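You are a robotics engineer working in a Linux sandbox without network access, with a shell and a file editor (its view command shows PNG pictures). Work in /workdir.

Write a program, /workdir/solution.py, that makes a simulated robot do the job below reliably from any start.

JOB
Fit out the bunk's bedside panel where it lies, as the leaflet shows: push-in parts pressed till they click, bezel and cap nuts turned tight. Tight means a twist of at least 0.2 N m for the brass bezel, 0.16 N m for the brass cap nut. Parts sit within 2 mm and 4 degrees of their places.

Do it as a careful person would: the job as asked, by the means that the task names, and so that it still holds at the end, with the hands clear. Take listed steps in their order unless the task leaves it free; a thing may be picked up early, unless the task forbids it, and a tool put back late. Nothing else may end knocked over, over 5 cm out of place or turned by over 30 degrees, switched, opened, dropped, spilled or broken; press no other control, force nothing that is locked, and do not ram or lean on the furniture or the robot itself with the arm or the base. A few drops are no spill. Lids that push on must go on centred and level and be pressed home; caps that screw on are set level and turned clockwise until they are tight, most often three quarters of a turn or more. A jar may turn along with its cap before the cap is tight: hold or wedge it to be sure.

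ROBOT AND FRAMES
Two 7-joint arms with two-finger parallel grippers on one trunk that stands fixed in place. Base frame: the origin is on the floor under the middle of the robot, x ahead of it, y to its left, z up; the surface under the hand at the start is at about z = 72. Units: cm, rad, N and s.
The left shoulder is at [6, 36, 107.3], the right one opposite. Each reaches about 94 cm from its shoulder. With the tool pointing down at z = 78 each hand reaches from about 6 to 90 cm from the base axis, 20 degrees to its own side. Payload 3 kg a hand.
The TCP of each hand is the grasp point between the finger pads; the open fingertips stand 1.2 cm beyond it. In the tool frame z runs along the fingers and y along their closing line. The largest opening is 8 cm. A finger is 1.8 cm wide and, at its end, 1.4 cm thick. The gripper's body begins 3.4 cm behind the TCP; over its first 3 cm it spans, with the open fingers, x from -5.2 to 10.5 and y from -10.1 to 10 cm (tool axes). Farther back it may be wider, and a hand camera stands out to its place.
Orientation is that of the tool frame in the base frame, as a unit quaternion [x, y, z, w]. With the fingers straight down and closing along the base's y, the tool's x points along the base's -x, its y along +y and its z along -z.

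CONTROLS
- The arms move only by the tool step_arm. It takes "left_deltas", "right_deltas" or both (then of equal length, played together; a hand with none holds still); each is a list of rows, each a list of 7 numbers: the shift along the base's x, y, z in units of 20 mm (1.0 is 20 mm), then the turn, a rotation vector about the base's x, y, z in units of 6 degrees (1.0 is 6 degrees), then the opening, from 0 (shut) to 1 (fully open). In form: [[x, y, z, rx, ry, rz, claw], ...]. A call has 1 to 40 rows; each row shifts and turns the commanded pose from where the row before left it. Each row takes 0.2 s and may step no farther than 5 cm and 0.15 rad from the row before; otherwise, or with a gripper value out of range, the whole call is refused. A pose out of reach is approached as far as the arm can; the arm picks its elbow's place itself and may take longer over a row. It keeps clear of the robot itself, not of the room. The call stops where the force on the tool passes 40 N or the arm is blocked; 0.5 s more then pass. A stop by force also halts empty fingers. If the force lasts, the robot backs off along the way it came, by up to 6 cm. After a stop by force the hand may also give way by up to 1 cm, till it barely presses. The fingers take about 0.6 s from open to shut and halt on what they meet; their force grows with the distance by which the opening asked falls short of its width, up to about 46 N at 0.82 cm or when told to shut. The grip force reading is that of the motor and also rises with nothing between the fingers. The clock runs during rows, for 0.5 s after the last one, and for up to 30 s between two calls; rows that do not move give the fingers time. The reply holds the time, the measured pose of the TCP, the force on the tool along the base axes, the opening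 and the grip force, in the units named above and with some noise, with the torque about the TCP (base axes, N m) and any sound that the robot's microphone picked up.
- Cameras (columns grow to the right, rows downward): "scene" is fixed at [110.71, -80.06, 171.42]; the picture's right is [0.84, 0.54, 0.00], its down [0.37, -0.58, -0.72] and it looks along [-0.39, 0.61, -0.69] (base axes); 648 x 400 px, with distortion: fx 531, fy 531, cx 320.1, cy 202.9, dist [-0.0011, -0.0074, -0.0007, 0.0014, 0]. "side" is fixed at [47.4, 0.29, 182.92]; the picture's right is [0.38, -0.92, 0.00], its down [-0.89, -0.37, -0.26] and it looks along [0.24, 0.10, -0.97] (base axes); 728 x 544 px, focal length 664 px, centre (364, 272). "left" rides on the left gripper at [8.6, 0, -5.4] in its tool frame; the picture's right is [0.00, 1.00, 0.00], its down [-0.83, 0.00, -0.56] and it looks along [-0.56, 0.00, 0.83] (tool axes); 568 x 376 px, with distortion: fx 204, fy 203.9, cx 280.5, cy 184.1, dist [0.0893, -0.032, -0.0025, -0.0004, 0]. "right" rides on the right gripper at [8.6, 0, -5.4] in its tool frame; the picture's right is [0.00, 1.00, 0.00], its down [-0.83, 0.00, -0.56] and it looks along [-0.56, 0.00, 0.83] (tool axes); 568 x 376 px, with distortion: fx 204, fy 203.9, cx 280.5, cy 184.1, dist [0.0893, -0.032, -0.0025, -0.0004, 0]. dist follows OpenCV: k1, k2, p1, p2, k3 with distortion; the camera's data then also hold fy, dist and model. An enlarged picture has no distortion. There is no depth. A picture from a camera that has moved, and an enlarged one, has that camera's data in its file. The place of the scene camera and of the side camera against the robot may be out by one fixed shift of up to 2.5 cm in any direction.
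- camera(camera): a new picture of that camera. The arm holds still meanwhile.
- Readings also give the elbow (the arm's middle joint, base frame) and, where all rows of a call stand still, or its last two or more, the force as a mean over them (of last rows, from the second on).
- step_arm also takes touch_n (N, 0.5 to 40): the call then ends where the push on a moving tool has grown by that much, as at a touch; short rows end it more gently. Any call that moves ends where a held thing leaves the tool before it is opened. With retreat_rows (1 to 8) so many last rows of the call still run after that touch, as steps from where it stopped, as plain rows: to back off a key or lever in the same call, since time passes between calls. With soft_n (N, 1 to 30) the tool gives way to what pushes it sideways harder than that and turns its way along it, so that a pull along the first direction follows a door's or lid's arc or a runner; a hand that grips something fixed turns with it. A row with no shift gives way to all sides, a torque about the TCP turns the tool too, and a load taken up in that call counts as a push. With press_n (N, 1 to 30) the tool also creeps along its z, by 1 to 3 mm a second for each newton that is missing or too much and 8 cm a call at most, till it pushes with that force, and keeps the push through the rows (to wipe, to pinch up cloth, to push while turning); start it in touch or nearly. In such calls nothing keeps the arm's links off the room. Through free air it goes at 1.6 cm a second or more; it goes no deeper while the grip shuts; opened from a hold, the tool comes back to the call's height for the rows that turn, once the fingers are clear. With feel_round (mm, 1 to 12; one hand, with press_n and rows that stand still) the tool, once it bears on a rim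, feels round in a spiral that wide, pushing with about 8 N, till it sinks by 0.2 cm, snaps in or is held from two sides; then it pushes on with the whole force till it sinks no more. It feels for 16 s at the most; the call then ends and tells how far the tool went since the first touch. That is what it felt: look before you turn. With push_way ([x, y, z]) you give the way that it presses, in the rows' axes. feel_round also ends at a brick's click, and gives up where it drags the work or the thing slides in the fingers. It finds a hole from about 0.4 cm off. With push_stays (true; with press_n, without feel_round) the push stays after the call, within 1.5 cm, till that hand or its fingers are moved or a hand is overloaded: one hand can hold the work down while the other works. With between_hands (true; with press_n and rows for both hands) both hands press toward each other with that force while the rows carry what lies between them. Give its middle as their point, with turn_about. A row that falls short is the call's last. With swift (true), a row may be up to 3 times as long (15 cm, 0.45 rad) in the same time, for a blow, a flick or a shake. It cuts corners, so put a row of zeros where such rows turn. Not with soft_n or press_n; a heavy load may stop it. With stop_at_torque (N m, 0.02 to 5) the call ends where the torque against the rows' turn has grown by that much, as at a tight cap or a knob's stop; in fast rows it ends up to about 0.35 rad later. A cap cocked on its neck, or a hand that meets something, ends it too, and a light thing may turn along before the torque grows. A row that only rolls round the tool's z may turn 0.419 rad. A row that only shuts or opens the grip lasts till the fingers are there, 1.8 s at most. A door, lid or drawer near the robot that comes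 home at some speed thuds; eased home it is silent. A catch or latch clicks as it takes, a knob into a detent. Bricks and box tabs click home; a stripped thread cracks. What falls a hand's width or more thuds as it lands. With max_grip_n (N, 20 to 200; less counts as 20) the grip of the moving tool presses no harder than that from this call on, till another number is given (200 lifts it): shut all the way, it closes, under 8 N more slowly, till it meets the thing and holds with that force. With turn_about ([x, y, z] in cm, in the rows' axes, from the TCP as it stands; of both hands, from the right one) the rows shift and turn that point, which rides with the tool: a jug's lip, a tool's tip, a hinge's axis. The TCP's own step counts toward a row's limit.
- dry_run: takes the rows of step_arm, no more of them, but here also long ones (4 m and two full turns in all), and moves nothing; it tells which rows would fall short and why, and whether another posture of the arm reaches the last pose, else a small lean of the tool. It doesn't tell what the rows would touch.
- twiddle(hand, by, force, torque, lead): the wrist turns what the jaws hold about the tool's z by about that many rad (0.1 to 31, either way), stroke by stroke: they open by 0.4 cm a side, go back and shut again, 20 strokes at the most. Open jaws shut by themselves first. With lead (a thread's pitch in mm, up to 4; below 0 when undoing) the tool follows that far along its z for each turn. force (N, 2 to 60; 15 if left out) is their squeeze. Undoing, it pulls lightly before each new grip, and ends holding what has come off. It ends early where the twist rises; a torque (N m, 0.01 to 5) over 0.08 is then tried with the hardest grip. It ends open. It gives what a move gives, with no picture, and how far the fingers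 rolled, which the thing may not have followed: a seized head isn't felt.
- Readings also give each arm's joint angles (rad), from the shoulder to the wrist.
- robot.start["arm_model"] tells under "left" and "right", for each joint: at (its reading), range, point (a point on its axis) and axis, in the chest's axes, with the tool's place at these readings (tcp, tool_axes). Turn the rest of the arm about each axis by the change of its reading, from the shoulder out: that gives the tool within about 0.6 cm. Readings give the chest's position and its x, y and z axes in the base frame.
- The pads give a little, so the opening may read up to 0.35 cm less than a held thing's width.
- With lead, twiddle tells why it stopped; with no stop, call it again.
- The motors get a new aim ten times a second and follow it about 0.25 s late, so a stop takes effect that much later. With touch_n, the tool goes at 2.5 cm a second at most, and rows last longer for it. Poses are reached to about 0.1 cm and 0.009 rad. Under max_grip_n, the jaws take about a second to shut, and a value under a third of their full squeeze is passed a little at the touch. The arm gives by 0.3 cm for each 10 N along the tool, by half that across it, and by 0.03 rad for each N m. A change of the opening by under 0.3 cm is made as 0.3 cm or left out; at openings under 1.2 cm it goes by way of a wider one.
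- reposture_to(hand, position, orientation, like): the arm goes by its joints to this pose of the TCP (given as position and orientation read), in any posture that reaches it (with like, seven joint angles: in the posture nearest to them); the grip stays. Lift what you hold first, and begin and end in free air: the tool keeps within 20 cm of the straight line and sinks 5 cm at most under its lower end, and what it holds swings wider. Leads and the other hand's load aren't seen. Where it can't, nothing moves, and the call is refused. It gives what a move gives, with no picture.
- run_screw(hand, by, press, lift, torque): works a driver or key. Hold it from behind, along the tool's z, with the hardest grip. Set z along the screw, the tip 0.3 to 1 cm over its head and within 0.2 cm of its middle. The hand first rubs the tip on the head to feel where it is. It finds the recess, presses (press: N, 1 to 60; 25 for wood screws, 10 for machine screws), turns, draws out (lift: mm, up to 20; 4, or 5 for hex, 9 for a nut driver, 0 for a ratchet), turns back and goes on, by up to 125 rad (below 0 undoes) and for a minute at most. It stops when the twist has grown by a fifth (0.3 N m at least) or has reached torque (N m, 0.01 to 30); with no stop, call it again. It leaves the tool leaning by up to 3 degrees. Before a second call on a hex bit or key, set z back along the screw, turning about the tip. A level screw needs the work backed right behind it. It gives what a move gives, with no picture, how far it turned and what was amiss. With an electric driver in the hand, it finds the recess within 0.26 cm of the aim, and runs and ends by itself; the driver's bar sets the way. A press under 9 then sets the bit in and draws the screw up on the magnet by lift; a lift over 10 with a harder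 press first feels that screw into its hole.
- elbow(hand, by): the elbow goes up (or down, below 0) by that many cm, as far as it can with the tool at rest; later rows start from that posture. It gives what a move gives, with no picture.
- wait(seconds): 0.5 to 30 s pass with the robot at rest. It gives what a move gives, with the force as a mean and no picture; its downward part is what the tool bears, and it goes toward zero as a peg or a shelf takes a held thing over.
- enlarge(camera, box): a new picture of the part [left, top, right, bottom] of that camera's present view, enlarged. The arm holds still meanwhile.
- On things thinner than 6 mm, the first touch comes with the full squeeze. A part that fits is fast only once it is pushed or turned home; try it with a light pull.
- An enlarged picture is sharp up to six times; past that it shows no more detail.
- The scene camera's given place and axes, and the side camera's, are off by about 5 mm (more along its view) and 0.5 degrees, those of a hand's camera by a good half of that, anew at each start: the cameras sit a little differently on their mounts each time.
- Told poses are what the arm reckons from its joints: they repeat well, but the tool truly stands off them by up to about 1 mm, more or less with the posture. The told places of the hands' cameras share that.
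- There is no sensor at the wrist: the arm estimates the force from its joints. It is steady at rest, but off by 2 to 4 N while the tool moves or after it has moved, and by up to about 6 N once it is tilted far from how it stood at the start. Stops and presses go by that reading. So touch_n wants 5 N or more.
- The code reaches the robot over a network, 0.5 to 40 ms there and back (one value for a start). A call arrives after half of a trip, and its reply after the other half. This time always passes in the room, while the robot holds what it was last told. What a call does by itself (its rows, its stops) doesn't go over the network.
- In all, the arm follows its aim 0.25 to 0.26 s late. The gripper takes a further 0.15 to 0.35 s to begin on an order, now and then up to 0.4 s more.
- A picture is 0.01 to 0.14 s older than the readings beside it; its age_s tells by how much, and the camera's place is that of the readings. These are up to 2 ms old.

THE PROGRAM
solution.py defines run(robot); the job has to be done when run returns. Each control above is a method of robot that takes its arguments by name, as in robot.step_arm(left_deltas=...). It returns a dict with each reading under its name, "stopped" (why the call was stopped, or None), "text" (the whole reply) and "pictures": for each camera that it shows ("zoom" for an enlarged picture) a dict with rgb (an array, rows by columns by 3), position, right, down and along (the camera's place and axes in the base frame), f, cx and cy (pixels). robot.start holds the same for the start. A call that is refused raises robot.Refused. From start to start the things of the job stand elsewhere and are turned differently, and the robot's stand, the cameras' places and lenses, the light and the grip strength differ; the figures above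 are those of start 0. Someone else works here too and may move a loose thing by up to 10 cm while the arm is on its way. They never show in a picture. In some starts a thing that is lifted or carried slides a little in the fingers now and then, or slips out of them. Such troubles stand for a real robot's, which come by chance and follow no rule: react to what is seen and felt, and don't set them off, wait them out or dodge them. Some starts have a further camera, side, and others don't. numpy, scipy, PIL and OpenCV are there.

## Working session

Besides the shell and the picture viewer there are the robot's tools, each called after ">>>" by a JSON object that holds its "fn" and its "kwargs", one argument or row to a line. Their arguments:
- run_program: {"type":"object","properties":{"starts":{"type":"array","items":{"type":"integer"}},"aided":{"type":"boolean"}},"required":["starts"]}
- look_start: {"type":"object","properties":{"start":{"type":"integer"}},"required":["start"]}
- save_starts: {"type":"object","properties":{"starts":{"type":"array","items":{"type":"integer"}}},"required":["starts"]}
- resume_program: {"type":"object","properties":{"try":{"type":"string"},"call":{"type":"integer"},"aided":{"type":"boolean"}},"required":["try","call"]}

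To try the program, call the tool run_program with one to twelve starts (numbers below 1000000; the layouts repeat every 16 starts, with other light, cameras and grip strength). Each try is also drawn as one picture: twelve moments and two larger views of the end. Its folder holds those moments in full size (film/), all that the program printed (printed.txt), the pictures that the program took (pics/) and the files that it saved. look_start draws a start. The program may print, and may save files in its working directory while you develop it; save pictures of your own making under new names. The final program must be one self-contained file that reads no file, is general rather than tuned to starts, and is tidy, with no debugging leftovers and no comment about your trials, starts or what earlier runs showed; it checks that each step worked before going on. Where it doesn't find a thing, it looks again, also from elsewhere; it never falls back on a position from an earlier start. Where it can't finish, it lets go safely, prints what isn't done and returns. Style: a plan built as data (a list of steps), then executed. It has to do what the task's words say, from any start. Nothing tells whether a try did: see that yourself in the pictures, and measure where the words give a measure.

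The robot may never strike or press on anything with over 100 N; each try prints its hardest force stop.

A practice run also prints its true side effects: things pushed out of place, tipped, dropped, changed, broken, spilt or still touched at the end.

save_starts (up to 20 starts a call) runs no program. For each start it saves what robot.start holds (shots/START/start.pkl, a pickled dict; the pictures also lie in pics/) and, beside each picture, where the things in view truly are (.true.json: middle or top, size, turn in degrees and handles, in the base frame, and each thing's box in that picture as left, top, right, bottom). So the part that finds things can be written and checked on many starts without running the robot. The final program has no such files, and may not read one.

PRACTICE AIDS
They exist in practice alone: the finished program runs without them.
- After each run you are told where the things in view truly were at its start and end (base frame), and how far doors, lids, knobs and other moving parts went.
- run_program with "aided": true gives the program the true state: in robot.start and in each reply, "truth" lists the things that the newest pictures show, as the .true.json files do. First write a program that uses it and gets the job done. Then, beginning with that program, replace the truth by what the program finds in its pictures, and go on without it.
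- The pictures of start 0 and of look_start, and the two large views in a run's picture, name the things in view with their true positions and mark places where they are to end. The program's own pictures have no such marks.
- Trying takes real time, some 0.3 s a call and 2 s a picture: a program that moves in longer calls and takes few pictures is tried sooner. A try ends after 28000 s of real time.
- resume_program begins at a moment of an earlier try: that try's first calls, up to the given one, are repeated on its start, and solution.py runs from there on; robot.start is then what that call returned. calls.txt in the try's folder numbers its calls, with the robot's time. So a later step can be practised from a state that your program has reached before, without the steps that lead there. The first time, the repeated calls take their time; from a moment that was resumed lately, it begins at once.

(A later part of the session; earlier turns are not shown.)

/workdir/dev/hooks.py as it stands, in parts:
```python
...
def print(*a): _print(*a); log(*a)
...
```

>>> {"fn": "run_program", "kwargs": {
  "starts": [150,151,152,153,154,155,156,157,158,159,160,161]
}}

```text
start 150: the program ran to its end; ended at 1791 s after 773 calls; force stops 0; side effects: none; picture: runs/054_start150/film.png
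truly, at the start (base frame, cm): opal lens middle [64.3, 16.3, 72.6], turned 153.0 degrees; ledge board middle [83.4, 18.5, 74.9], turned -90.0 degrees; book bar middle [55.2, -10.4, 72.5], turned -86.0 degrees; light can middle [54.2, 8.3, 73.9], turned -56.0 degrees; lamp module middle [65.6, 29.3, 73.4], turned -40.0 degrees; brass bezel middle [57.7, 27.6, 73.5], turned -98.0 degrees; mounting frame middle [63.1, -41.9, 73.7], turned -68.0 degrees; rocker insert middle [89.5, -56.0, 72.8], turned -111.0 degrees; charging insert middle [56.0, -42.2, 73.0], turned 77.0 degrees; dimmer insert middle [86.6, -25.6, 73.2], turned 62.0 degrees; switch cover middle [72.7, -43.8, 72.6], turned -100.0 degrees; dimmer knob middle [56.3, -49.0, 72.8], turned -178.0 degrees; left ledge bracket middle [75.9, 23.5, 76.7], turned -90.0 degrees; brass cap nut middle [89.0, -41.0, 72.9], turned -131.0 degrees; right ledge bracket middle [75.9, 13.5, 76.7], turned -90.0 degrees; brass cap nut middle [60.8, -66.4, 72.9], turned -38.0 degrees
truly, at the end (base frame, cm): opal lens middle [76.9, -3.0, 77.4], turned -76.0 degrees; ledge board middle [63.2, -8.4, 77.6], turned -90.0 degrees; book bar middle [67.3, -8.5, 80.6], turned -90.0 degrees; light can middle [76.9, -2.9, 74.6], turned -40.0 degrees; lamp module middle [76.9, -2.9, 76.1], turned 6.0 degrees; brass bezel middle [76.9, -2.9, 76.9], turned -148.0 degrees; mounting frame middle [77.5, -22.5, 74.2], turned -90.0 degrees; rocker insert middle [77.5, -19.5, 75.4], turned -90.0 degrees; charging insert middle [77.5, -22.3, 75.4], turned -90.0 degrees; dimmer insert middle [77.5, -25.4, 75.9], turned -90.0 degrees; switch cover middle [77.5, -22.5, 75.7], turned -90.0 degrees; dimmer knob middle [77.5, -25.4, 77.6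], turned -148.0 degrees; left ledge bracket middle [65.2, 1.5, 78.0], turned -90.0 degrees; brass cap nut middle [67.3, -18.5, 82.0], turned -180.0 degrees; right ledge bracket middle [65.3, -18.5, 78.0], turned -90.0 degrees; brass cap nut middle [67.2, 1.5, 82.0], turned -11.0 degrees
The panel is fitted out.
calls 773 pics 173 cpu 271 {'MOVE': 30, 'TROUBLE': 1, 'SEARCH': 0, 'LOCATE': 1, 'SLID': 3, 'PRESS': 1, 'heard: pop': 1, 'at 40 N': 0}

start 151: the program ran to its end; ended at 1776 s after 718 calls; force stops 0; side effects: none; picture: runs/054_start151/film.png
truly, at the start (base frame, cm): opal lens middle [90.5, 35.6, 72.6], turned -49.0 degrees; ledge board middle [83.4, 38.5, 74.9], turned -90.0 degrees; book bar middle [56.3, 9.1, 72.5], turned -92.0 degrees; light can middle [61.7, 50.2, 73.9], turned -112.0 degrees; lamp module middle [56.4, 24.5, 73.4], turned -96.0 degrees; brass bezel middle [62.0, 34.3, 73.5], turned -172.0 degrees; mounting frame middle [59.0, -43.2, 73.7], turned 33.0 degrees; rocker insert middle [57.9, -23.0, 72.8], turned -9.0 degrees; charging insert middle [70.1, -38.4, 73.0], turned 12.0 degrees; dimmer insert middle [60.2, -33.4, 73.2], turned -153.0 degrees; switch cover middle [78.8, -39.0, 72.6], turned -90.0 degrees; dimmer knob middle [62.9, -25.7, 72.8], turned 148.0 degrees; left ledge bracket middle [75.9, 43.5, 76.7], turned -90.0 degrees; brass cap nut middle [56.2, -11.7, 72.9], turned 126.0 degrees; right ledge bracket middle [75.9, 33.5, 76.7], turned -90.0 degrees; brass cap nut middle [63.2, -20.6, 72.9], turned 144.0 degrees
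truly, at the end (base frame, cm): opal lens middle [76.9, 16.9, 77.4], turned -9.0 degrees; ledge board middle [63.2, 11.6, 77.6], turned -90.0 degrees; book bar middle [67.2, 11.5, 80.6], turned -90.0 degrees; light can middle [76.9, 17.0, 74.6], turned -139.0 degrees; lamp module middle [76.9, 17.0, 76.1], turned -17.0 degrees; brass bezel middle [76.9, 17.0, 76.9], turned -113.0 degrees; mounting frame middle [77.5, -2.5, 74.2], turned -90.0 degrees; rocker insert middle [77.5, 0.5, 75.4], turned -90.0 degrees; charging insert middle [77.5, -2.3, 75.4], turned -90.0 degrees; dimmer insert middle [77.5, -5.4, 75.9], turned -90.0 degrees; switch cover middle [77.5, -2.5, 75.7], turned -90.0 degrees; dimmer knob middle [77.5, -5.4, 77.6], turned 147.0 degrees; left ledge bracket middle [65.2, 21.5, 78.0], turned -90.0 degrees; brass cap nut middle [67.2, 21.5, 82.0], turned 162.0 degrees; right ledge bracket middle [65.2, 1.5, 78.0], turned -90.0 degrees; brass cap nut middle [67.2, 1.5, 82.0], turned 120.0 degrees
The panel is fitted out.
calls 718 pics 159 cpu 253 {'MOVE': 27, 'TROUBLE': 1, 'SEARCH': 0, 'LOCATE': 1, 'SLID': 0, 'PRESS': 2, 'heard: pop': 1, 'at 40 N': 0}

start 152: the program ran to its end; ended at 1958 s after 825 calls; force stops 0; side effects: none; picture: runs/054_start152/film.png
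truly, at the start (base frame, cm): opal lens middle [67.4, 41.2, 72.6], turned -117.0 degrees; ledge board middle [83.4, 33.5, 74.9], turned -90.0 degrees; book bar middle [56.2, 14.3, 72.5], turned 84.0 degrees; light can middle [62.6, 33.2, 73.9], turned -91.0 degrees; lamp module middle [62.7, 49.6, 73.4], turned 60.0 degrees; brass bezel middle [93.4, 41.1, 73.5], turned 11.0 degrees; mounting frame middle [57.0, -29.1, 73.7], turned -100.0 degrees; rocker insert middle [69.6, -33.0, 72.8], turned -86.0 degrees; charging insert middle [57.1, -16.3, 73.0], turned -80.0 degrees; dimmer insert middle [86.5, -23.0, 73.2], turned -137.0 degrees; switch cover middle [71.8, -47.3, 72.6], turned 106.0 degrees; dimmer knob middle [63.5, -35.9, 72.8], turned -129.0 degrees; left ledge bracket middle [75.9, 38.5, 76.7], turned -90.0 degrees; brass cap nut middle [69.0, -21.9, 72.9], turned -124.0 degrees; right ledge bracket middle [75.9, 28.5, 76.7], turned -90.0 degrees; brass cap nut middle [92.5, -34.2, 72.9], turned -155.0 degrees
truly, at the end (base frame, cm): opal lens middle [77.1, 12.1, 77.4], turned 142.0 degrees; ledge board middle [63.2, 6.6, 77.6], turned -90.0 degrees; book bar middle [67.2, 6.6, 80.6], turned 90.0 degrees; light can middle [77.0, 12.1, 74.6], turned 153.0 degrees; lamp module middle [77.0, 12.1, 76.1], turned -132.0 degrees; brass bezel middle [77.0, 12.1, 76.9], turned -111.0 degrees; mounting frame middle [77.6, -7.4, 74.2], turned -90.0 degrees; rocker insert middle [77.6, -4.4, 75.4], turned -90.0 degrees; charging insert middle [77.6, -7.2, 75.4], turned -90.0 degrees; dimmer insert middle [77.6, -10.3, 75.9], turned -90.0 degrees; switch cover middle [77.6, -7.4, 75.7], turned -90.0 degrees; dimmer knob middle [77.6, -10.3, 77.6], turned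 -96.0 degrees; left ledge bracket middle [65.2, 16.5, 78.0], turned -90.0 degrees; brass cap nut middle [67.3, -3.5, 82.0], turned -87.0 degrees; right ledge bracket middle [65.3, -3.5, 78.0], turned -90.0 degrees; brass cap nut middle [67.2, 16.5, 82.0], turned -57.0 degrees
The panel is fitted out.
calls 825 pics 193 cpu 393 {'MOVE': 33, 'TROUBLE': 3, 'SEARCH': 2, 'LOCATE': 3, 'SLID': 0, 'PRESS': 0, 'heard: pop': 1, 'at 40 N': 0}

start 153: the program ran to its end; ended at 1719 s after 743 calls; force stops 1, the hardest at 40 N; side effects: none; picture: runs/054_start153/film.png
truly, at the start (base frame, cm): opal lens middle [91.7, 24.6, 72.6], turned -176.0 degrees; ledge board middle [83.4, 23.5, 74.9], turned -90.0 degrees; book bar middle [55.1, -6.4, 72.5], turned -102.0 degrees; light can middle [78.7, 40.5, 73.9], turned -103.0 degrees; lamp module middle [62.1, 27.1, 73.4], turned 116.0 degrees; brass bezel middle [65.0, 36.9, 73.5], turned -101.0 degrees; mounting frame middle [56.6, -35.1, 73.7], turned -91.0 degrees; rocker insert middle [75.9, -60.5, 72.8], turned -18.0 degrees; charging insert middle [92.9, -36.1, 73.0], turned -144.0 degrees; dimmer insert middle [83.7, -53.4, 73.2], turned -38.0 degrees; switch cover middle [65.0, -39.5, 72.6], turned -94.0 degrees; dimmer knob middle [75.0, -50.3, 72.8], turned -61.0 degrees; left ledge bracket middle [75.9, 28.5, 76.7], turned -90.0 degrees; brass cap nut middle [73.7, -45.2, 72.9], turned -99.0 degrees; right ledge bracket middle [75.9, 18.5, 76.7], turned -90.0 degrees; brass cap nut middle [65.0, -29.9, 72.9], turned 68.0 degrees
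truly, at the end (base frame, cm): opal lens middle [77.0, 1.9, 77.5], turned -154.0 degrees; ledge board middle [63.3, -3.5, 77.6], turned 90.0 degrees; book bar middle [67.2, -3.6, 80.6], turned -90.0 degrees; light can middle [77.0, 1.9, 74.6], turned 11.0 degrees; lamp module middle [77.0, 1.9, 76.2], turned -7.0 degrees; brass bezel middle [77.0, 1.9, 76.9], turned 103.0 degrees; mounting frame middle [77.5, -17.6, 74.2], turned -90.0 degrees; rocker insert middle [77.5, -14.6, 75.4], turned -90.0 degrees; charging insert middle [77.5, -17.4, 75.4], turned -90.0 degrees; dimmer insert middle [77.5, -20.5, 75.9], turned -90.0 degrees; switch cover middle [77.5, -17.6, 75.7], turned -90.0 degrees; dimmer knob middle [77.5, -20.5, 77.6], turned -92.0 degrees; left ledge bracket middle [65.3, 6.4, 78.0], turned -90.0 degrees; brass cap nut middle [67.3, 6.4, 82.0], turned -97.0 degrees; right ledge bracket middle [65.3, -13.6, 78.0], turned -90.0 degrees; brass cap nut middle [67.3, -13.6, 82.0], turned 76.0 degrees
The panel is fitted out.
calls 743 pics 165 cpu 289 {'MOVE': 29, 'TROUBLE': 1, 'SEARCH': 0, 'LOCATE': 1, 'SLID': 0, 'PRESS': 0, 'heard: pop': 1, 'at 40 N': 1}

start 154: the program ran to its end; ended at 1626 s after 658 calls; force stops 1, the hardest at 40 N; side effects: none; picture: runs/054_start154/film.png
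truly, at the start (base frame, cm): opal lens middle [55.6, 18.1, 72.6], turned -23.0 degrees; ledge board middle [83.4, 28.5, 74.9], turned -90.0 degrees; book bar middle [57.9, -6.8, 72.5], turned -91.0 degrees; light can middle [61.6, 28.5, 73.9], turned -26.0 degrees; lamp module middle [63.5, 19.7, 73.4], turned -92.0 degrees; brass bezel middle [74.9, 46.0, 73.5], turned 178.0 degrees; mounting frame middle [62.5, -56.4, 73.7], turned 35.0 degrees; rocker insert middle [74.1, -26.9, 72.8], turned 92.0 degrees; charging insert middle [55.8, -26.0, 73.0], turned 77.0 degrees; dimmer insert middle [88.9, -31.3, 73.2], turned 55.0 degrees; switch cover middle [63.3, -30.8, 72.6], turned -95.0 degrees; dimmer knob middle [78.6, -43.5, 72.8], turned -123.0 degrees; left ledge bracket middle [75.9, 33.5, 76.7], turned -90.0 degrees; brass cap nut middle [53.6, -50.5, 72.9], turned 4.0 degrees; right ledge bracket middle [75.9, 23.5, 76.7], turned -90.0 degrees; brass cap nut middle [77.5, -49.0, 72.9], turned -110.0 degrees
truly, at the end (base frame, cm): opal lens middle [76.9, 7.1, 77.4], turned 53.0 degrees; ledge board middle [63.2, 1.5, 77.6], turned -90.0 degrees; book bar middle [67.2, 1.5, 80.6], turned -90.0 degrees; light can middle [76.9, 7.0, 74.6], turned -124.0 degrees; lamp module middle [76.9, 7.0, 76.1], turned -90.0 degrees; brass bezel middle [76.9, 7.0, 76.9], turned 169.0 degrees; mounting frame middle [77.5, -12.5, 74.2], turned -90.0 degrees; rocker insert middle [77.5, -9.5, 75.4], turned -90.0 degrees; charging insert middle [77.5, -12.3, 75.4], turned -90.0 degrees; dimmer insert middle [77.5, -15.4, 75.9], turned -90.0 degrees; switch cover middle [77.5, -12.5, 75.7], turned -90.0 degrees; dimmer knob middle [77.5, -15.4, 77.6], turned -174.0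 degrees; left ledge bracket middle [65.2, 11.5, 78.0], turned -90.0 degrees; brass cap nut middle [67.2, -8.5, 82.0], turned -9.0 degrees; right ledge bracket middle [65.2, -8.5, 78.0], turned -90.0 degrees; brass cap nut middle [67.2, 11.5, 82.0], turned 18.0 degrees
The panel is fitted out.
calls 658 pics 152 cpu 240 {'MOVE': 24, 'TROUBLE': 0, 'SEARCH': 0, 'LOCATE': 1, 'SLID': 0, 'PRESS': 1, 'heard: pop': 0, 'at 40 N': 1}

start 155: the program ran to its end; ended at 1858 s after 799 calls; force stops 0; side effects: none; picture: runs/054_start155/film.png
truly, at the start (base frame, cm): opal lens middle [64.6, 19.3, 72.6], turned -106.0 degrees; ledge board middle [83.4, 28.5, 74.9], turned -90.0 degrees; book bar middle [56.9, 2.1, 72.5], turned -81.0 degrees; light can middle [56.5, 21.4, 73.9], turned 80.0 degrees; lamp module middle [66.2, 28.6, 73.4], turned -56.0 degrees; brass bezel middle [65.4, 43.2, 73.5], turned 24.0 degrees; mounting frame middle [59.6, -30.5, 73.7], turned -86.0 degrees; rocker insert middle [64.9, -56.6, 72.8], turned -16.0 degrees; charging insert middle [56.0, -47.9, 73.0], turned -21.0 degrees; dimmer insert middle [61.1, -40.8, 73.2], turned -97.0 degrees; switch cover middle [83.8, -47.5, 72.6], turned -41.0 degrees; dimmer knob middle [72.0, -48.9, 72.8], turned 174.0 degrees; left ledge bracket middle [75.9, 33.5, 76.7], turned -90.0 degrees; brass cap nut middle [57.8, -18.3, 72.9], turned -15.0 degrees; right ledge bracket middle [75.9, 23.5, 76.7], turned -90.0 degrees; brass cap nut middle [72.2, -43.6, 72.9], turned -16.0 degrees
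truly, at the end (base frame, cm): opal lens middle [76.9, 7.0, 77.4], turned -150.0 degrees; ledge board middle [63.2, 1.6, 77.6], turned -90.0 degrees; book bar middle [67.1, 1.5, 80.6], turned -90.0 degrees; light can middle [76.9, 7.0, 74.6], turned -57.0 degrees; lamp module middle [76.9, 7.0, 76.1], turned 149.0 degrees; brass bezel middle [76.9, 7.0, 76.9], turned -14.0 degrees; mounting frame middle [77.4, -12.5, 74.2], turned -90.0 degrees; rocker insert middle [77.4, -9.5, 75.4], turned -90.0 degrees; charging insert middle [77.4, -12.3, 75.4], turned -90.0 degrees; dimmer insert middle [77.4, -15.4, 75.9], turned -90.0 degrees; switch cover middle [77.4, -12.5, 75.7], turned -90.0 degrees; dimmer knob middle [77.4, -15.4, 77.6], turned -108.0 degrees; left ledge bracket middle [65.2, 11.5, 78.0], turned -90.0 degrees; brass cap nut middle [67.2, 11.5, 82.0], turned -150.0 degrees; right ledge bracket middle [65.2, -8.5, 78.0], turned -90.0 degrees; brass cap nut middle [67.2, -8.5, 82.0], turned 49.0 degrees
The panel is fitted out.
calls 799 pics 181 cpu 332 {'MOVE': 32, 'TROUBLE': 2, 'SEARCH': 1, 'LOCATE': 2, 'SLID': 1, 'PRESS': 0, 'heard: pop': 0, 'at 40 N': 0}

start 156: the program ran to its end; ended at 1827 s after 701 calls; force stops 0; side effects: none; picture: runs/054_start156/film.png
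truly, at the start (base frame, cm): opal lens middle [78.8, 44.6, 72.6], turned 3.0 degrees; ledge board middle [83.4, 28.5, 74.9], turned -90.0 degrees; book bar middle [56.8, 8.0, 72.5], turned -87.0 degrees; light can middle [62.5, 26.9, 73.9], turned -85.0 degrees; lamp module middle [58.7, 38.7, 73.4], turned -78.0 degrees; brass bezel middle [67.1, 42.9, 73.5], turned -180.0 degrees; mounting frame middle [60.3, -31.3, 73.7], turned -79.0 degrees; rocker insert middle [66.0, -50.9, 72.8], turned 55.0 degrees; charging insert middle [88.5, -45.8, 73.0], turned 96.0 degrees; dimmer insert middle [74.6, -53.4, 73.2], turned 40.0 degrees; switch cover middle [64.5, -43.2, 72.6], turned 14.0 degrees; dimmer knob middle [54.3, -25.5, 72.8], turned -5.0 degrees; left ledge bracket middle [75.9, 33.5, 76.7], turned -90.0 degrees; brass cap nut middle [90.1, -36.6, 72.9], turned -39.0 degrees; right ledge bracket middle [75.9, 23.5, 76.7], turned -90.0 degrees; brass cap nut middle [53.9, -18.3, 72.9], turned 45.0 degrees
truly, at the end (base frame, cm): opal lens middle [76.8, 6.9, 77.5], turned -156.0 degrees; ledge board middle [63.2, 1.5, 77.6], turned -90.0 degrees; book bar middle [67.2, 1.5, 80.6], turned -90.0 degrees; light can middle [76.9, 7.0, 74.6], turned 159.0 degrees; lamp module middle [76.9, 7.0, 76.1], turned -175.0 degrees; brass bezel middle [76.9, 7.0, 76.9], turned 161.0 degrees; mounting frame middle [77.5, -12.5, 74.2], turned -90.0 degrees; rocker insert middle [77.5, -9.5, 75.4], turned -90.0 degrees; charging insert middle [77.5, -12.3, 75.4], turned -90.0 degrees; dimmer insert middle [77.5, -15.4, 75.9], turned -180.0 degrees; switch cover middle [77.5, -12.5, 75.7], turned -90.0 degrees; dimmer knob middle [77.5, -15.4, 77.6], turned 70.0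 degrees; left ledge bracket middle [65.2, 11.5, 78.0], turned -90.0 degrees; brass cap nut middle [67.2, -8.5, 82.0], turned -62.0 degrees; right ledge bracket middle [65.2, -8.5, 78.0], turned -90.0 degrees; brass cap nut middle [67.2, 11.5, 82.0], turned 130.0 degrees
The panel is fitted out.
calls 701 pics 155 cpu 255 {'MOVE': 26, 'TROUBLE': 1, 'SEARCH': 0, 'LOCATE': 1, 'SLID': 0, 'PRESS': 0, 'heard: pop': 1, 'at 40 N': 0}

start 157: the program ran to its end; ended at 1594 s after 667 calls; force stops 0; side effects: none; picture: runs/054_start157/film.png
truly, at the start (base frame, cm): opal lens middle [60.3, 45.2, 72.6], turned 104.0 degrees; ledge board middle [83.4, 28.5, 74.9], turned -90.0 degrees; book bar middle [55.8, -7.3, 72.5], turned -101.0 degrees; light can middle [56.3, 14.1, 73.9], turned -85.0 degrees; lamp module middle [66.5, 25.2, 73.4], turned 121.0 degrees; brass bezel middle [57.5, 24.6, 73.5], turned -71.0 degrees; mounting frame middle [56.3, -27.6, 73.7], turned -92.0 degrees; rocker insert middle [75.1, -42.6, 72.8], turned 62.0 degrees; charging insert middle [81.6, -49.4, 73.0], turned 178.0 degrees; dimmer insert middle [57.7, -50.1, 73.2], turned -31.0 degrees; switch cover middle [91.4, -30.0, 72.6], turned 178.0 degrees; dimmer knob middle [56.9, -40.6, 72.8], turned 3.0 degrees; left ledge bracket middle [75.9, 33.5, 76.7], turned -90.0 degrees; brass cap nut middle [64.7, -47.9, 72.9], turned 44.0 degrees; right ledge bracket middle [75.9, 23.5, 76.7], turned -90.0 degrees; brass cap nut middle [72.9, -26.9, 72.9], turned 169.0 degrees
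truly, at the end (base frame, cm): opal lens middle [77.0, 6.9, 77.4], turned 40.0 degrees; ledge board middle [63.2, 1.5, 77.6], turned -90.0 degrees; book bar middle [67.2, 1.4, 80.6], turned -90.0 degrees; light can middle [77.0, 6.9, 74.6], turned 91.0 degrees; lamp module middle [77.0, 6.9, 76.1], turned -49.0 degrees; brass bezel middle [77.0, 6.9, 76.9], turned -161.0 degrees; mounting frame middle [77.5, -12.6, 74.2], turned -90.0 degrees; rocker insert middle [77.5, -9.6, 75.4], turned -90.0 degrees; charging insert middle [77.5, -12.4, 75.4], turned -90.0 degrees; dimmer insert middle [77.5, -15.5, 75.9], turned -90.0 degrees; switch cover middle [77.5, -12.6, 75.7], turned -90.0 degrees; dimmer knob middle [77.5, -15.5, 77.6], turned 48.0 degrees; left ledge bracket middle [65.2, 11.4, 78.0], turned -90.0 degrees; brass cap nut middle [67.3, -8.6, 82.0], turned 37.0 degrees; right ledge bracket middle [65.3, -8.6, 78.0], turned -90.0 degrees; brass cap nut middle [67.2, 11.4, 82.0], turned -123.0 degrees
The panel is fitted out.
calls 667 pics 151 cpu 231 {'MOVE': 25, 'TROUBLE': 0, 'SEARCH': 0, 'LOCATE': 0, 'SLID': 0, 'PRESS': 1, 'heard: pop': 1, 'at 40 N': 0}

start 158: the program ran to its end; ended at 1694 s after 717 calls; force stops 1, the hardest at 40 N; side effects: none; picture: runs/054_start158/film.png
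truly, at the start (base frame, cm): opal lens middle [92.6, 30.5, 72.6], turned -50.0 degrees; ledge board middle [83.4, 28.5, 74.9], turned -90.0 degrees; book bar middle [57.2, 1.7, 72.5], turned -97.0 degrees; light can middle [64.8, 21.2, 73.9], turned 124.0 degrees; lamp module middle [66.6, 31.2, 73.4], turned -135.0 degrees; brass bezel middle [58.1, 37.3, 73.5], turned 127.0 degrees; mounting frame middle [58.6, -28.7, 73.7], turned -60.0 degrees; rocker insert middle [55.4, -40.4, 72.8], turned 168.0 degrees; charging insert middle [87.1, -16.0, 73.0], turned 68.0 degrees; dimmer insert middle [63.3, -43.5, 73.2], turned -10.0 degrees; switch cover middle [71.4, -32.5, 72.6], turned -101.0 degrees; dimmer knob middle [82.0, -44.3, 72.8], turned 138.0 degrees; left ledge bracket middle [75.9, 33.5, 76.7], turned -90.0 degrees; brass cap nut middle [67.4, -49.3, 72.9], turned -171.0 degrees; right ledge bracket middle [75.9, 23.5, 76.7], turned -90.0 degrees; brass cap nut middle [59.2, -54.8, 72.9], turned -140.0 degrees
truly, at the end (base frame, cm): opal lens middle [76.8, 6.9, 77.5], turned -99.0 degrees; ledge board middle [63.2, 1.5, 77.6], turned -90.0 degrees; book bar middle [67.2, 1.5, 80.6], turned -90.0 degrees; light can middle [76.9, 6.9, 74.6], turned -18.0 degrees; lamp module middle [76.9, 6.8, 76.1], turned -126.0 degrees; brass bezel middle [76.9, 6.9, 76.9], turned 52.0 degrees; mounting frame middle [77.4, -12.6, 74.2], turned -90.0 degrees; rocker insert middle [77.4, -9.6, 75.4], turned -90.0 degrees; charging insert middle [77.4, -12.4, 75.4], turned -90.0 degrees; dimmer insert middle [77.4, -15.5, 75.9], turned -90.0 degrees; switch cover middle [77.4, -12.6, 75.7], turned -90.0 degrees; dimmer knob middle [77.4, -15.5, 77.6], turned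 170.0 degrees; left ledge bracket middle [65.2, 11.4, 78.0], turned -90.0 degrees; brass cap nut middle [67.2, 11.4, 82.0], turned -91.0 degrees; right ledge bracket middle [65.2, -8.6, 78.0], turned -90.0 degrees; brass cap nut middle [67.2, -8.6, 82.0], turned -73.0 degrees
The panel is fitted out.
calls 717 pics 159 cpu 265 {'MOVE': 28, 'TROUBLE': 1, 'SEARCH': 0, 'LOCATE': 1, 'SLID': 0, 'PRESS': 0, 'heard: pop': 1, 'at 40 N': 1}

start 159: the program ran to its end; ended at 1884 s after 786 calls; force stops 0; side effects: none; picture: runs/054_start159/film.png
truly, at the start (base frame, cm): opal lens middle [60.8, 40.8, 72.6], turned 168.0 degrees; ledge board middle [83.4, 33.5, 74.9], turned -90.0 degrees; book bar middle [56.0, -2.7, 72.5], turned -82.0 degrees; light can middle [60.4, 51.9, 73.9], turned -115.0 degrees; lamp module middle [68.0, 39.9, 73.4], turned -25.0 degrees; brass bezel middle [59.1, 29.6, 73.5], turned 32.0 degrees; mounting frame middle [57.5, -28.3, 73.7], turned -170.0 degrees; rocker insert middle [56.6, -44.7, 72.8], turned 36.0 degrees; charging insert middle [70.0, -24.5, 73.0], turned -59.0 degrees; dimmer insert middle [58.5, -39.0, 73.2], turned 179.0 degrees; switch cover middle [90.7, -28.3, 72.6], turned 104.0 degrees; dimmer knob middle [53.3, -19.1, 72.8], turned 67.0 degrees; left ledge bracket middle [75.9, 38.5, 76.7], turned -90.0 degrees; brass cap nut middle [82.3, -37.1, 72.9], turned -91.0 degrees; right ledge bracket middle [75.9, 28.5, 76.7], turned -90.0 degrees; brass cap nut middle [74.8, -49.5, 72.9], turned 152.0 degrees
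truly, at the end (base frame, cm): opal lens middle [76.9, 11.9, 77.4], turned 84.0 degrees; ledge board middle [63.2, 6.5, 77.6], turned -90.0 degrees; book bar middle [67.2, 6.5, 80.6], turned -90.0 degrees; light can middle [76.9, 11.9, 74.6], turned -3.0 degrees; lamp module middle [76.9, 11.9, 76.1], turned -144.0 degrees; brass bezel middle [76.9, 11.9, 76.9], turned -110.0 degrees; mounting frame middle [77.4, -7.5, 74.2], turned -90.0 degrees; rocker insert middle [77.4, -4.5, 75.4], turned -90.0 degrees; charging insert middle [77.4, -7.3, 75.4], turned -90.0 degrees; dimmer insert middle [77.4, -10.4, 75.9], turned -90.0 degrees; switch cover middle [77.4, -7.5, 75.7], turned -90.0 degrees; dimmer knob middle [77.4, -10.4, 77.6], turned 179.0 degrees; left ledge bracket middle [65.2, 16.5, 78.0], turned -90.0 degrees; brass cap nut middle [67.2, -3.5, 82.0], turned 29.0 degrees; right ledge bracket middle [65.2, -3.5, 78.0], turned -90.0 degrees; brass cap nut middle [67.2, 16.5, 82.0], turned 82.0 degrees
The panel is fitted out.
calls 786 pics 189 cpu 341 {'MOVE': 30, 'TROUBLE': 4, 'SEARCH': 1, 'LOCATE': 4, 'SLID': 0, 'PRESS': 0, 'heard: pop': 1, 'at 40 N': 0}

start 160: the program ran to its end; ended at 2036 s after 848 calls; force stops 0; side effects: none; picture: runs/054_start160/film.png
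truly, at the start (base frame, cm): opal lens middle [58.6, 42.6, 72.6], turned -104.0 degrees; ledge board middle [83.4, 38.5, 74.9], turned -90.0 degrees; book bar middle [56.7, 7.1, 72.5], turned 81.0 degrees; light can middle [67.7, 53.1, 73.9], turned -85.0 degrees; lamp module middle [90.2, 36.6, 73.4], turned 118.0 degrees; brass bezel middle [58.5, 33.9, 73.5], turned -46.0 degrees; mounting frame middle [63.4, -19.8, 73.7], turned 95.0 degrees; rocker insert middle [88.7, -9.1, 72.8], turned 8.0 degrees; charging insert middle [56.7, -28.8, 73.0], turned 135.0 degrees; dimmer insert middle [87.4, -22.7, 73.2], turned 33.0 degrees; switch cover middle [65.4, -34.6, 72.6], turned -88.0 degrees; dimmer knob middle [56.8, -36.3, 72.8], turned 116.0 degrees; left ledge bracket middle [75.9, 43.5, 76.7], turned -90.0 degrees; brass cap nut middle [85.6, -29.9, 72.9], turned 103.0 degrees; right ledge bracket middle [75.9, 33.5, 76.7], turned -90.0 degrees; brass cap nut middle [55.3, -9.9, 72.9], turned 173.0 degrees
truly, at the end (base frame, cm): opal lens middle [76.9, 16.9, 77.5], turned -10.0 degrees; ledge board middle [63.2, 11.4, 77.6], turned -90.0 degrees; book bar middle [67.2, 11.5, 80.6], turned 90.0 degrees; light can middle [76.9, 16.9, 74.6], turned 83.0 degrees; lamp module middle [76.9, 16.9, 76.2], turned -11.0 degrees; brass bezel middle [76.9, 16.9, 76.9], turned 161.0 degrees; mounting frame middle [77.5, -2.5, 74.2], turned -90.0 degrees; rocker insert middle [77.5, 0.5, 75.4], turned -90.0 degrees; charging insert middle [77.5, -2.3, 75.4], turned 90.0 degrees; dimmer insert middle [77.5, -5.4, 75.9], turned -90.0 degrees; switch cover middle [77.5, -2.5, 75.7], turned -90.0 degrees; dimmer knob middle [77.5, -5.4, 77.6], turned -141.0 degrees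; left ledge bracket middle [65.2, 21.5, 78.0], turned -90.0 degrees; brass cap nut middle [67.2, 1.5, 82.0], turned -144.0 degrees; right ledge bracket middle [65.2, 1.5, 78.0], turned -90.0 degrees; brass cap nut middle [67.2, 21.5, 82.0], turned 113.0 degrees
The panel is fitted out.
calls 848 pics 191 cpu 432 {'MOVE': 35, 'TROUBLE': 4, 'SEARCH': 0, 'LOCATE': 4, 'SLID': 0, 'PRESS': 0, 'heard: pop': 1, 'at 40 N': 0}

start 161: the program ran to its end; ended at 1760 s after 713 calls; force stops 2, the hardest at 40 N; side effects: none; picture: runs/054_start161/film.png
truly, at the start (base frame, cm): opal lens middle [58.5, 49.0, 72.6], turned -79.0 degrees; ledge board middle [83.4, 48.5, 74.9], turned -90.0 degrees; book bar middle [55.5, 16.1, 72.5], turned -84.0 degrees; light can middle [61.8, 40.4, 73.9], turned -118.0 degrees; lamp module middle [67.8, 55.6, 73.4], turned 9.0 degrees; brass bezel middle [93.2, 45.5, 73.5], turned 28.0 degrees; mounting frame middle [57.5, -14.7, 73.7], turned 84.0 degrees; rocker insert middle [65.1, -35.4, 72.8], turned 107.0 degrees; charging insert middle [73.0, -19.3, 73.0], turned 87.0 degrees; dimmer insert middle [64.4, -29.3, 73.2], turned -94.0 degrees; switch cover middle [68.6, -9.4, 72.6], turned -122.0 degrees; dimmer knob middle [64.3, -20.4, 72.8], turned 38.0 degrees; left ledge bracket middle [75.9, 53.5, 76.7], turned -90.0 degrees; brass cap nut middle [69.0, -25.6, 72.9], turned -91.0 degrees; right ledge bracket middle [75.9, 43.5, 76.7], turned -90.0 degrees; brass cap nut middle [59.7, -4.9, 72.9], turned -109.0 degrees
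truly, at the end (base frame, cm): opal lens middle [76.9, 27.1, 77.4], turned -52.0 degrees; ledge board middle [63.1, 21.6, 77.6], turned 90.0 degrees; book bar middle [67.2, 21.5, 80.6], turned -90.0 degrees; light can middle [76.9, 27.1, 74.6], turned 92.0 degrees; lamp module middle [76.9, 27.1, 76.1], turned -168.0 degrees; brass bezel middle [76.9, 27.1, 76.9], turned -131.0 degrees; mounting frame middle [77.4, 7.6, 74.2], turned -90.0 degrees; rocker insert middle [77.4, 10.6, 75.4], turned -90.0 degrees; charging insert middle [77.4, 7.8, 75.4], turned -90.0 degrees; dimmer insert middle [77.4, 4.7, 75.9], turned -90.0 degrees; switch cover middle [77.4, 7.6, 75.7], turned -90.0 degrees; dimmer knob middle [77.4, 4.7, 77.6], turned -67.0 degrees; left ledge bracket middle [65.2, 31.6, 78.0], turned -90.0 degrees; brass cap nut middle [67.2, 11.6, 82.0], turned -98.0 degrees; right ledge bracket middle [65.2, 11.6, 78.0], turned -90.0 degrees; brass cap nut middle [67.2, 31.6, 82.0], turned -116.0 degrees
The panel is fitted out.
calls 713 pics 159 cpu 276 {'MOVE': 27, 'TROUBLE': 0, 'SEARCH': 0, 'LOCATE': 1, 'SLID': 0, 'PRESS': 1, 'heard: pop': 1, 'at 40 N': 2}
```

```bash
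cd /workdir; for s in $(seq 150 161); do echo "--- $s"; awk '/^=== STEP/{st=$3" "$4" "$5} /TROUBLE|SLID|SEARCH|PRESS|heard: pop|at 40 N/{l=$0; sub(/^ +/,"",l); sub(/-> \[.*M\[[^]]*\]/,"",l); print st" | "substr(l,1,130)}' runs/054_start$s/log.txt; done
```

```text
--- 150
4 dimmer insert | SLID dimmer insert [0.33 0.01 0.99] [ 0.06  9.56 -0.03]
5 lamp module | PRESS lamp module
7 opal lens | TROUBLE in enter : the opal lens slipped out of the fingers
7 opal lens | SLID opal lens [-0.05 -0.01  0.02] [-0.42  4.03  0.03]
9 brass bezel | #461 877s r twid0 {'hand': 'right', 'by': 31, 'force': 20, 'torque': 0.30000000000000004, 'lead': np.float64(2.0)}  heard: pop|fin
17 peg cpu251 | SLID peg [ 0.28 -0.02  0.23] [ 0.07 -0.43 -0.01]
--- 151
0 mounting frame | PRESS mounting frame
5 lamp module | TROUBLE in sight : the lamp module is not where it was
9 brass bezel | #432 860s l twid0 {'hand': 'left', 'by': 31, 'force': 20, 'torque': 0.30000000000000004, 'lead': np.float64(2.0)}  heard: pop|fing
9 brass bezel | PRESS opal lens
--- 152
5 lamp module | TROUBLE in enter : the lamp module slipped out of the fingers
5 lamp module | SEARCH lamp module
9 brass bezel | #479 924s l twid0 {'hand': 'left', 'by': 31, 'force': 20, 'torque': 0.30000000000000004, 'lead': np.float64(2.0)}  heard: pop|fing
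15 brass cap | TROUBLE in sight : the brass cap nut is not where it was
15 brass cap | SEARCH brass cap nut
17 peg cpu351 | TROUBLE in sight : the peg is not where it was
--- 153
0 mounting frame | TROUBLE in sight : the mounting frame is not where it was
9 brass bezel | #468 913s l twid0 {'hand': 'left', 'by': 31, 'force': 20, 'torque': 0.30000000000000004, 'lead': np.float64(2.0)}  heard: pop|fing
16 peg cpu245 | #669 1596s r step21 {'press_n': 25, 'push_way': [0, 0, -1], 'soft_n': 6}  heard: snap|stopped in row 5 (right hand): the force on 
--- 154
0 mounting frame | #80 182s r step21 {'press_n': 30, 'push_way': [0, 0, -1], 'soft_n': 6}  stopped in row 13 (right hand): the force on the tool pass
0 mounting frame | PRESS mounting frame
--- 155
2 rocker insert | SLID rocker insert [0.   0.02 0.59] [-0.03 -0.02  0.08]
15 brass cap | TROUBLE in enter : the brass cap nut slipped out of the fingers
15 brass cap | TROUBLE in sight : the brass cap nut is not where it was
15 brass cap | SEARCH brass cap nut
--- 156
4 dimmer insert | TROUBLE in carry : the dimmer insert slipped out of the fingers
9 brass bezel | #400 779s l twid0 {'hand': 'left', 'by': 31, 'force': 20, 'torque': 0.30000000000000004, 'lead': np.float64(2.0)}  heard: pop|fing
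--- 157
6 switch cover | PRESS switch cover
9 brass bezel | #412 764s l twid0 {'hand': 'left', 'by': 31, 'force': 20, 'torque': 0.30000000000000004, 'lead': np.float64(2.0)}  heard: pop|fing
--- 158
9 brass bezel | #424 784s l twid0 {'hand': 'left', 'by': 31, 'force': 20, 'torque': 0.30000000000000004, 'lead': np.float64(2.0)}  heard: pop|fing
16 peg cpu202 | TROUBLE in sight : the peg is not where it was
17 peg cpu254 | #709 1680s r step21 {'press_n': 25, 'push_way': [0, 0, -1], 'soft_n': 6}  heard: snap|stopped in row 3 (right hand): the force on 
--- 159
0 mounting frame | TROUBLE in enter : the mounting frame slipped out of the fingers
0 mounting frame | SEARCH mounting frame
5 lamp module | TROUBLE in enter : the lamp module slipped out of the fingers
5 lamp module | TROUBLE in carry : the lamp module slipped out of the fingers
6 switch cover | TROUBLE in carry : the switch cover slipped out of the fingers
9 brass bezel | #512 1002s l twid0 {'hand': 'left', 'by': 31, 'force': 20, 'torque': 0.30000000000000004, 'lead': np.float64(2.0)}  heard: pop|fin
--- 160
0 mounting frame | TROUBLE in carry : the rocker insert slipped out of the fingers
2 rocker insert | TROUBLE in carry : the rocker insert slipped out of the fingers
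3 charging insert | TROUBLE in sight : the charging insert is not where it was
9 brass bezel | #505 1065s l step8 {'touch_n': 8}  heard: pop|stopped in row 8 (left hand): TOUCH; 
11 right ledge | TROUBLE in carry : the right ledge bracket slipped out of the fingers
--- 161
0 mounting frame | #99 250s l step9 {'press_n': 20, 'push_way': [0, 0, -1], 'soft_n': 6}  stopped in row 4 (left hand): the force on the tool passed 
0 mounting frame | #101 257s l step21 {'press_n': 30, 'push_way': [0, 0, -1], 'soft_n': 6}  stopped in row 8 (left hand): the force on the tool passe
0 mounting frame | PRESS mounting frame
9 brass bezel | #423 909s l twid0 {'hand': 'left', 'by': 31, 'force': 20, 'torque': 0.30000000000000004, 'lead': np.float64(2.0)}  heard: pop|fing
```

```bash
cd /workdir; cat > dev/ends.py <<'E'
import sys
from PIL import Image, ImageDraw
run=sys.argv[1]; starts=sys.argv[2:]
W,H=430,300; cols=4
S=Image.new('RGB',(W*cols,H*((len(starts)+cols-1)//cols)))
for i,s in enumerate(starts):
    import glob
    f=sorted(glob.glob(f'/workdir/runs/{run}_start{s}/film/*'))
    im=Image.open([x for x in f if x.endswith(('png','jpg'))][-1]).convert('RGB')
    import numpy as np
    a=np.asarray(im).astype(int); 
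    im=im.resize((W,H)); ImageDraw.Draw(im).text((3,3),s,fill='yellow'); S.paste(im,(i%cols*W,i//cols*H))
S.save('/tmp/a.png'); print(f[-3:], Image.open(f[-1]).size)
E
python dev/ends.py 054 $(seq 150 161)
```

```text
['/workdir/runs/054_start161/film/09_1254s.png', '/workdir/runs/054_start161/film/10_1584s.png', '/workdir/runs/054_start161/film/11_1760s.png'] (640, 400)
```

```bash
cd /workdir; sed -n '1,/^class Assembly/p' src/i_fitting.py; sed -n '/^class Arm/,/def read/p' src/e_arm.py; grep -n "class Catches" -A32 src/*.py | cut -d- -f3- | cut -c1-130
```

```text
# ------------------------------------------------------------------ fitting

LIGHTLY, FIRMLY = ({"push_way": [0, 0, -1], "soft_n": soft} for soft in (3, 6))
ENTERED = 0.33  # from this depth on, a part is past the lead-in of its hole


class Fitting(Hands):
    """Puts parts into their seats and makes them fast."""

    @property
    def clicked(self):
        return self.catches[-1:] == [True]

    @property
    def unlatched(self):
        return self.catches[-1:] == [False]

    def enter(self, arm, move):
        """Lowers the held part into its hole with a light touch.

        Gives the tool's pose with the part at its goal, and whether the hand has room to go that far.
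        """
        place, part = move.place, arm.held
        if move.entered:
            return move.goal @ inv(arm.grip), True
        for _ in range(3):
            tool = self.line_up(arm, move)
            (room,), _ = Heights(self.world, [part]).room(arm, tool[None], move.width, move.width)
            if place.travel + room < place.hold - 0.25:
                raise Trouble(f"the {part.name} cannot be put in with this grip")
            lowest = raised(tool, max(-room - 0.1, 0))
            pushed = place.step and place.step.how == "click" and room > -0.3
            enough = tool[2, 3] + place.travel - (ENTERED if pushed else 0.8 * place.hold)
            for attempt in (lambda: arm.go(lowest, stride=0.4, touch_n=8),
                            lambda: arm.stay(8, press_n=8, **LIGHTLY),
                            lambda: arm.stay(4, press_n=10, feel_round=3, push_way=[0, 0, -1])):
                attempt()
                if not arm.gripping:
                    raise Slip(f"the {part.name} slipped out of the fingers")
                if arm.pose[2, 3] < enough:
                    return tool, room > -0.3
            self.ease(arm)
            self.reach(arm, raised(arm.pose, max(tool[2, 3] + place.travel + 1 - arm.pose[2, 3], 1)))
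        raise Trouble(f"the {part.name} did not go into its hole")

    @staticmethod
    def ease(arm):
        """Takes the push off, so that the arm does not spring when it lets go."""
        arm.stay(6, press_n=3, **LIGHTLY)

    def push(self, arm, home, twist=0.0, ramp=0.15):
        """Presses straight down, ever harder, until a click is heard, and eases off again.

        The arm yields sideways under the load, which wedges a tall part, so it works round the line through home.
        """
        def rock(force, radius):
            p, R = np.r_[home[:2, 3], arm.pose[2, 3]], home[:3, :3]
            circle = [pose(p + turn(Z, a) @ (radius, 0, 0), turn(Z, twist * np.sin(np.radians(a))) @ R)
                      for a in range(0, 720, 45)]
            pause = [pose(p, R)] * 2
            arm.follow(arm.way(arm.pose, pause[0]) + pause + circle + pause, press_n=force, **FIRMLY)

        for attempt in (lambda: arm.stay(9, press_n=20, **FIRMLY), lambda: rock(25, 0.1), lambda: rock(30, 0.25),
                        lambda: arm.go(raised(arm.pose, -3 * ramp), stride=ramp, rest=3)):
            if not self.clicked:
                attempt()
        self.ease(arm)

    def lay(self, arm, goal):
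        """Presses the held part down gently until it is at its height or sinks no more."""
        for force in (8, 8, 12):
            if arm.held.pose[2, 3] > goal[2, 3] + 0.1:
                arm.stay(10, press_n=force, **LIGHTLY)
        self.ease(arm)

    def pressing(self, part, step):
        """The cost, the arm and the pose in which fingertips best press on a part in its seat."""
        height, opening = step.press
        top, options = apply(self.world.panel.pose @ step.seat, (0, 0, height)), []
        heights = Heights(self.world, [part])
        for arm, yaw, tilt in itertools.product(self.arms, range(0, 360, 30 if part.kind.round else 180), (0, 12, -12)):
            tool = pointing(top + 1.2 * Z, heading(part.pose[:3, 0]) + yaw, tilt)
            (room,), (crowding,) = heights.room(arm, tool[None], opening, opening)
            cost = arm.posture(tool).cost + crowding + 0.2 * abs(tilt) + 20 * max(-room, 0) + 0.5 * arm.parked
            options.append((cost, arm, tool))
        return min(options, key=lambda option: option[0])

    def press_home(self, part, step, ramp=0.15):
        """Presses a part that stands in its hole with the fingertips; gives the arm that did it."""
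        _, arm, tool = self.pressing(part, step)
        above = raised(tool, max(apply(part.pose, (0, 0, step.press[0]))[2] + 2.2 - tool[2, 3], 1.0))
        self.travel(arm, above, step.press[1])
        arm.go(raised(tool, -0.1), stride=0.4, touch_n=8)
        if step.how == "click" or self.unlatched:
            self.push(arm, tool, ramp=ramp)
        else:
            arm.stay(10, press_n=12, **FIRMLY)
            self.ease(arm)
        self.reach(arm, raised(tool, 4))
        return arm

    def latch_again(self, spot):
        """Presses on the fitted parts near a spot until the catch that was heard to let go has taken again."""
        near = [(part, part.step) for part in self.world.parts
                if part.fitted and part.step.press and norm(part.middle - spot) < 7]
        for cost, part, step in sorted(((self.pressing(*pair)[0], *pair) for pair in near), key=lambda row: row[0]):
            if self.unlatched and cost < 12:
                self.press_home(part, step)

    def tighten(self, arm, move, home):
        """Turns the held part, which stands on its thread, until it is tight and down; undoes it if it binds."""
        part, step = arm.held, move.place.step
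        height, tool = arm.pose[2, 3] - home[2, 3], home @ arm.grip @ move.grasp
        arm.held, part.pose = None, move.goal

        def twiddle(by):
            """Gives why the turning stopped, if it did."""
            reply = arm.call("twiddle", hand=arm.name, by=by, force=20, torque=1.5 * step.torque,
                             lead=step.pitch * np.sign(by))
            arm.asked = move.gap
            return "".join(re.findall(r"^stopped.*", reply["text"], re.MULTILINE))

        def come_back(above):
            self.travel(arm, raised(tool, np.clip(above, 0, step.travel)), move.gap)

        if np.abs(tool - home).max() > 0.1:
            arm.stay(4, move.gap)
            self.reach(arm, raised(tool, height))
        for _ in range(12):
            loose, stop = self.unlatched, twiddle(31)
            height = arm.pose[2, 3] - tool[2, 3]
            if "rose to the torque" in stop:
                self.let_go(arm, part, move.gap)
                if self.seated(arm, part, step):
                    return
                come_back(part.pose[2, 3] - move.goal[2, 3])
                twiddle(-7)
            elif loose and self.unlatched:
                self.let_go(arm, part, move.gap)
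                self.latch_again(part.middle)
                come_back(0.3)
            elif stop and "off its thread" not in stop:
                self.let_go(arm, part, move.gap)
                arm.strayed = True  # a fresh posture gives the wrist room again
                come_back(height)
            elif height < -0.25:
                arm.stay(4, move.gap)
                self.reach(arm, raised(arm.pose, -height))
        self.let_go(arm, part, move.gap)
        raise DeadEnd(f"the {part.name} does not screw down tight")

    def seated(self, arm, part, step):
        """Looks at a part that was let go at its seat, and corrects its pose; gives whether it is down."""
        world = self.world
        self.reach(arm, Heights(world).clear_above(arm, arm.pose, 2))
        arm.stay(2, OPEN)
        if part.shape.radius > 8:  # the height of a long part shows only from the side
            arm = self.nearest_arm(part.middle)
            self.travel(arm, Heights(world).clear_above(arm, pointing(part.middle + [3, 0, 6], 0, 12), 0), OPEN)
        seat = min(Place(world.panel.pose @ step.seat, step=step).poses(part.kind), key=lambda T: norm(T - part.pose).sum())
        view = arm.zoom(np.vstack([apply(T, part.shape.corners) for T in (seat, part.pose)]), 1.5)
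        correction = self.check_place(view, world.panel, seat[:3, 3], 0.1)
        others = [body.at(correction @ body.pose) for body in world.bodies([part])]
        down, loose = (Fitter([view], [part.at(correction @ T)], others, pose(T[:3, 3]), twist_spread(*sigma)).best()
                       for T, sigma in ((seat, ((0.05, 0.05, 0.15), (1, 1, 0.5))), (part.pose, ((0.15, 0.15, 0.5), 3))))
        part.pose = inv(correction) @ loose.move @ correction @ part.pose
        agree = norm(apply(part.pose, part.shape.corners) - apply(seat, part.shape.corners)).max() < 0.3
        if down.quality > 0.4 and down.twist[2] < 0.25 and (agree or down.evidence > loose.evidence - 0.1 * down.length):
            part.pose = seat
            return True
        if loose.quality < 0.35:
            raise Trouble(f"the {part.name} is not in its seat")
        return False

    def fit(self, arm, move):
        """Puts the held part into its seat and makes it fast; gives whether it is."""
        part, step = arm.held, move.place.step
        self.catches.clear()
        try:
            home, all_the_way = self.enter(arm, move)
            arm.stay(2, max_grip_n=FULL_GRIP)
            if step.how == "screw":
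                self.tighten(arm, move, home)
                return True
            if all_the_way and step.how == "click":
                self.push(arm, home, 8.0 * part.kind.round)
            elif all_the_way:
                self.lay(arm, move.goal)
        except Slip:
            if step.how == "screw" or norm((part.pose - move.goal)[:3, 3]) > step.travel + 0.7:
                raise
            part.pose = raised(move.goal, 0.3)  # it was over its hole, and has most likely dropped in
        self.let_go(arm, part, move.gap)
        down = self.seated(arm, part, step)
        for ramp in (0.15, 0.3, 0.45):
            if down and (self.clicked or step.how == "lay"):
                return True
            down = self.seated(self.press_home(part, step, ramp), part, step)
            if angle_between(part.pose[:3, 2], Z) > 6:
                break
        if not down:
            self.examine(part, part.middle)
        elif step.how == "click" and not self.clicked:
            print(f"The {part.name} is down, but no click was heard.")
        return down


class Assembly(Fitting):
class Arm:
    def __init__(self, robot, readings, catches, name):
        self.robot, self.readings, self.catches, self.name = robot, readings, catches, name
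        self.side = 1 if name == "left" else -1
        self.shoulder = np.add(readings["chest position"], (6, 36 * self.side, 0))
        self.lens = robot.start["pictures"][name]
        self.told_offset = self.pose[:3, 3] - (camera_pose(self.lens) @ inv(MOUNT))[:3, 3]
        self.mount, self.table_rgb = MOUNT.copy(), None
        self.asked, self.parked, self.strayed = OPEN, False, False
        self.held, self.grip = None, None  # the part in the hand, and its pose in the tool's frame

    def call(self, control, **arguments):
        try:
            reply = getattr(self.robot, control)(**arguments)
        except self.robot.Refused as refusal:
            raise Trouble(f"the robot refused: {refusal}") from refusal
        self.readings.update(reply)
        heard = " ".join(re.findall(r"^heard:.*", reply["text"], re.MULTILINE))
        self.catches += [sound != "pop" for sound in re.findall("snap|click|pop", heard)]
        if self.held:
            self.held.pose = self.pose @ self.grip
        return reply

    def read(self, name):
```

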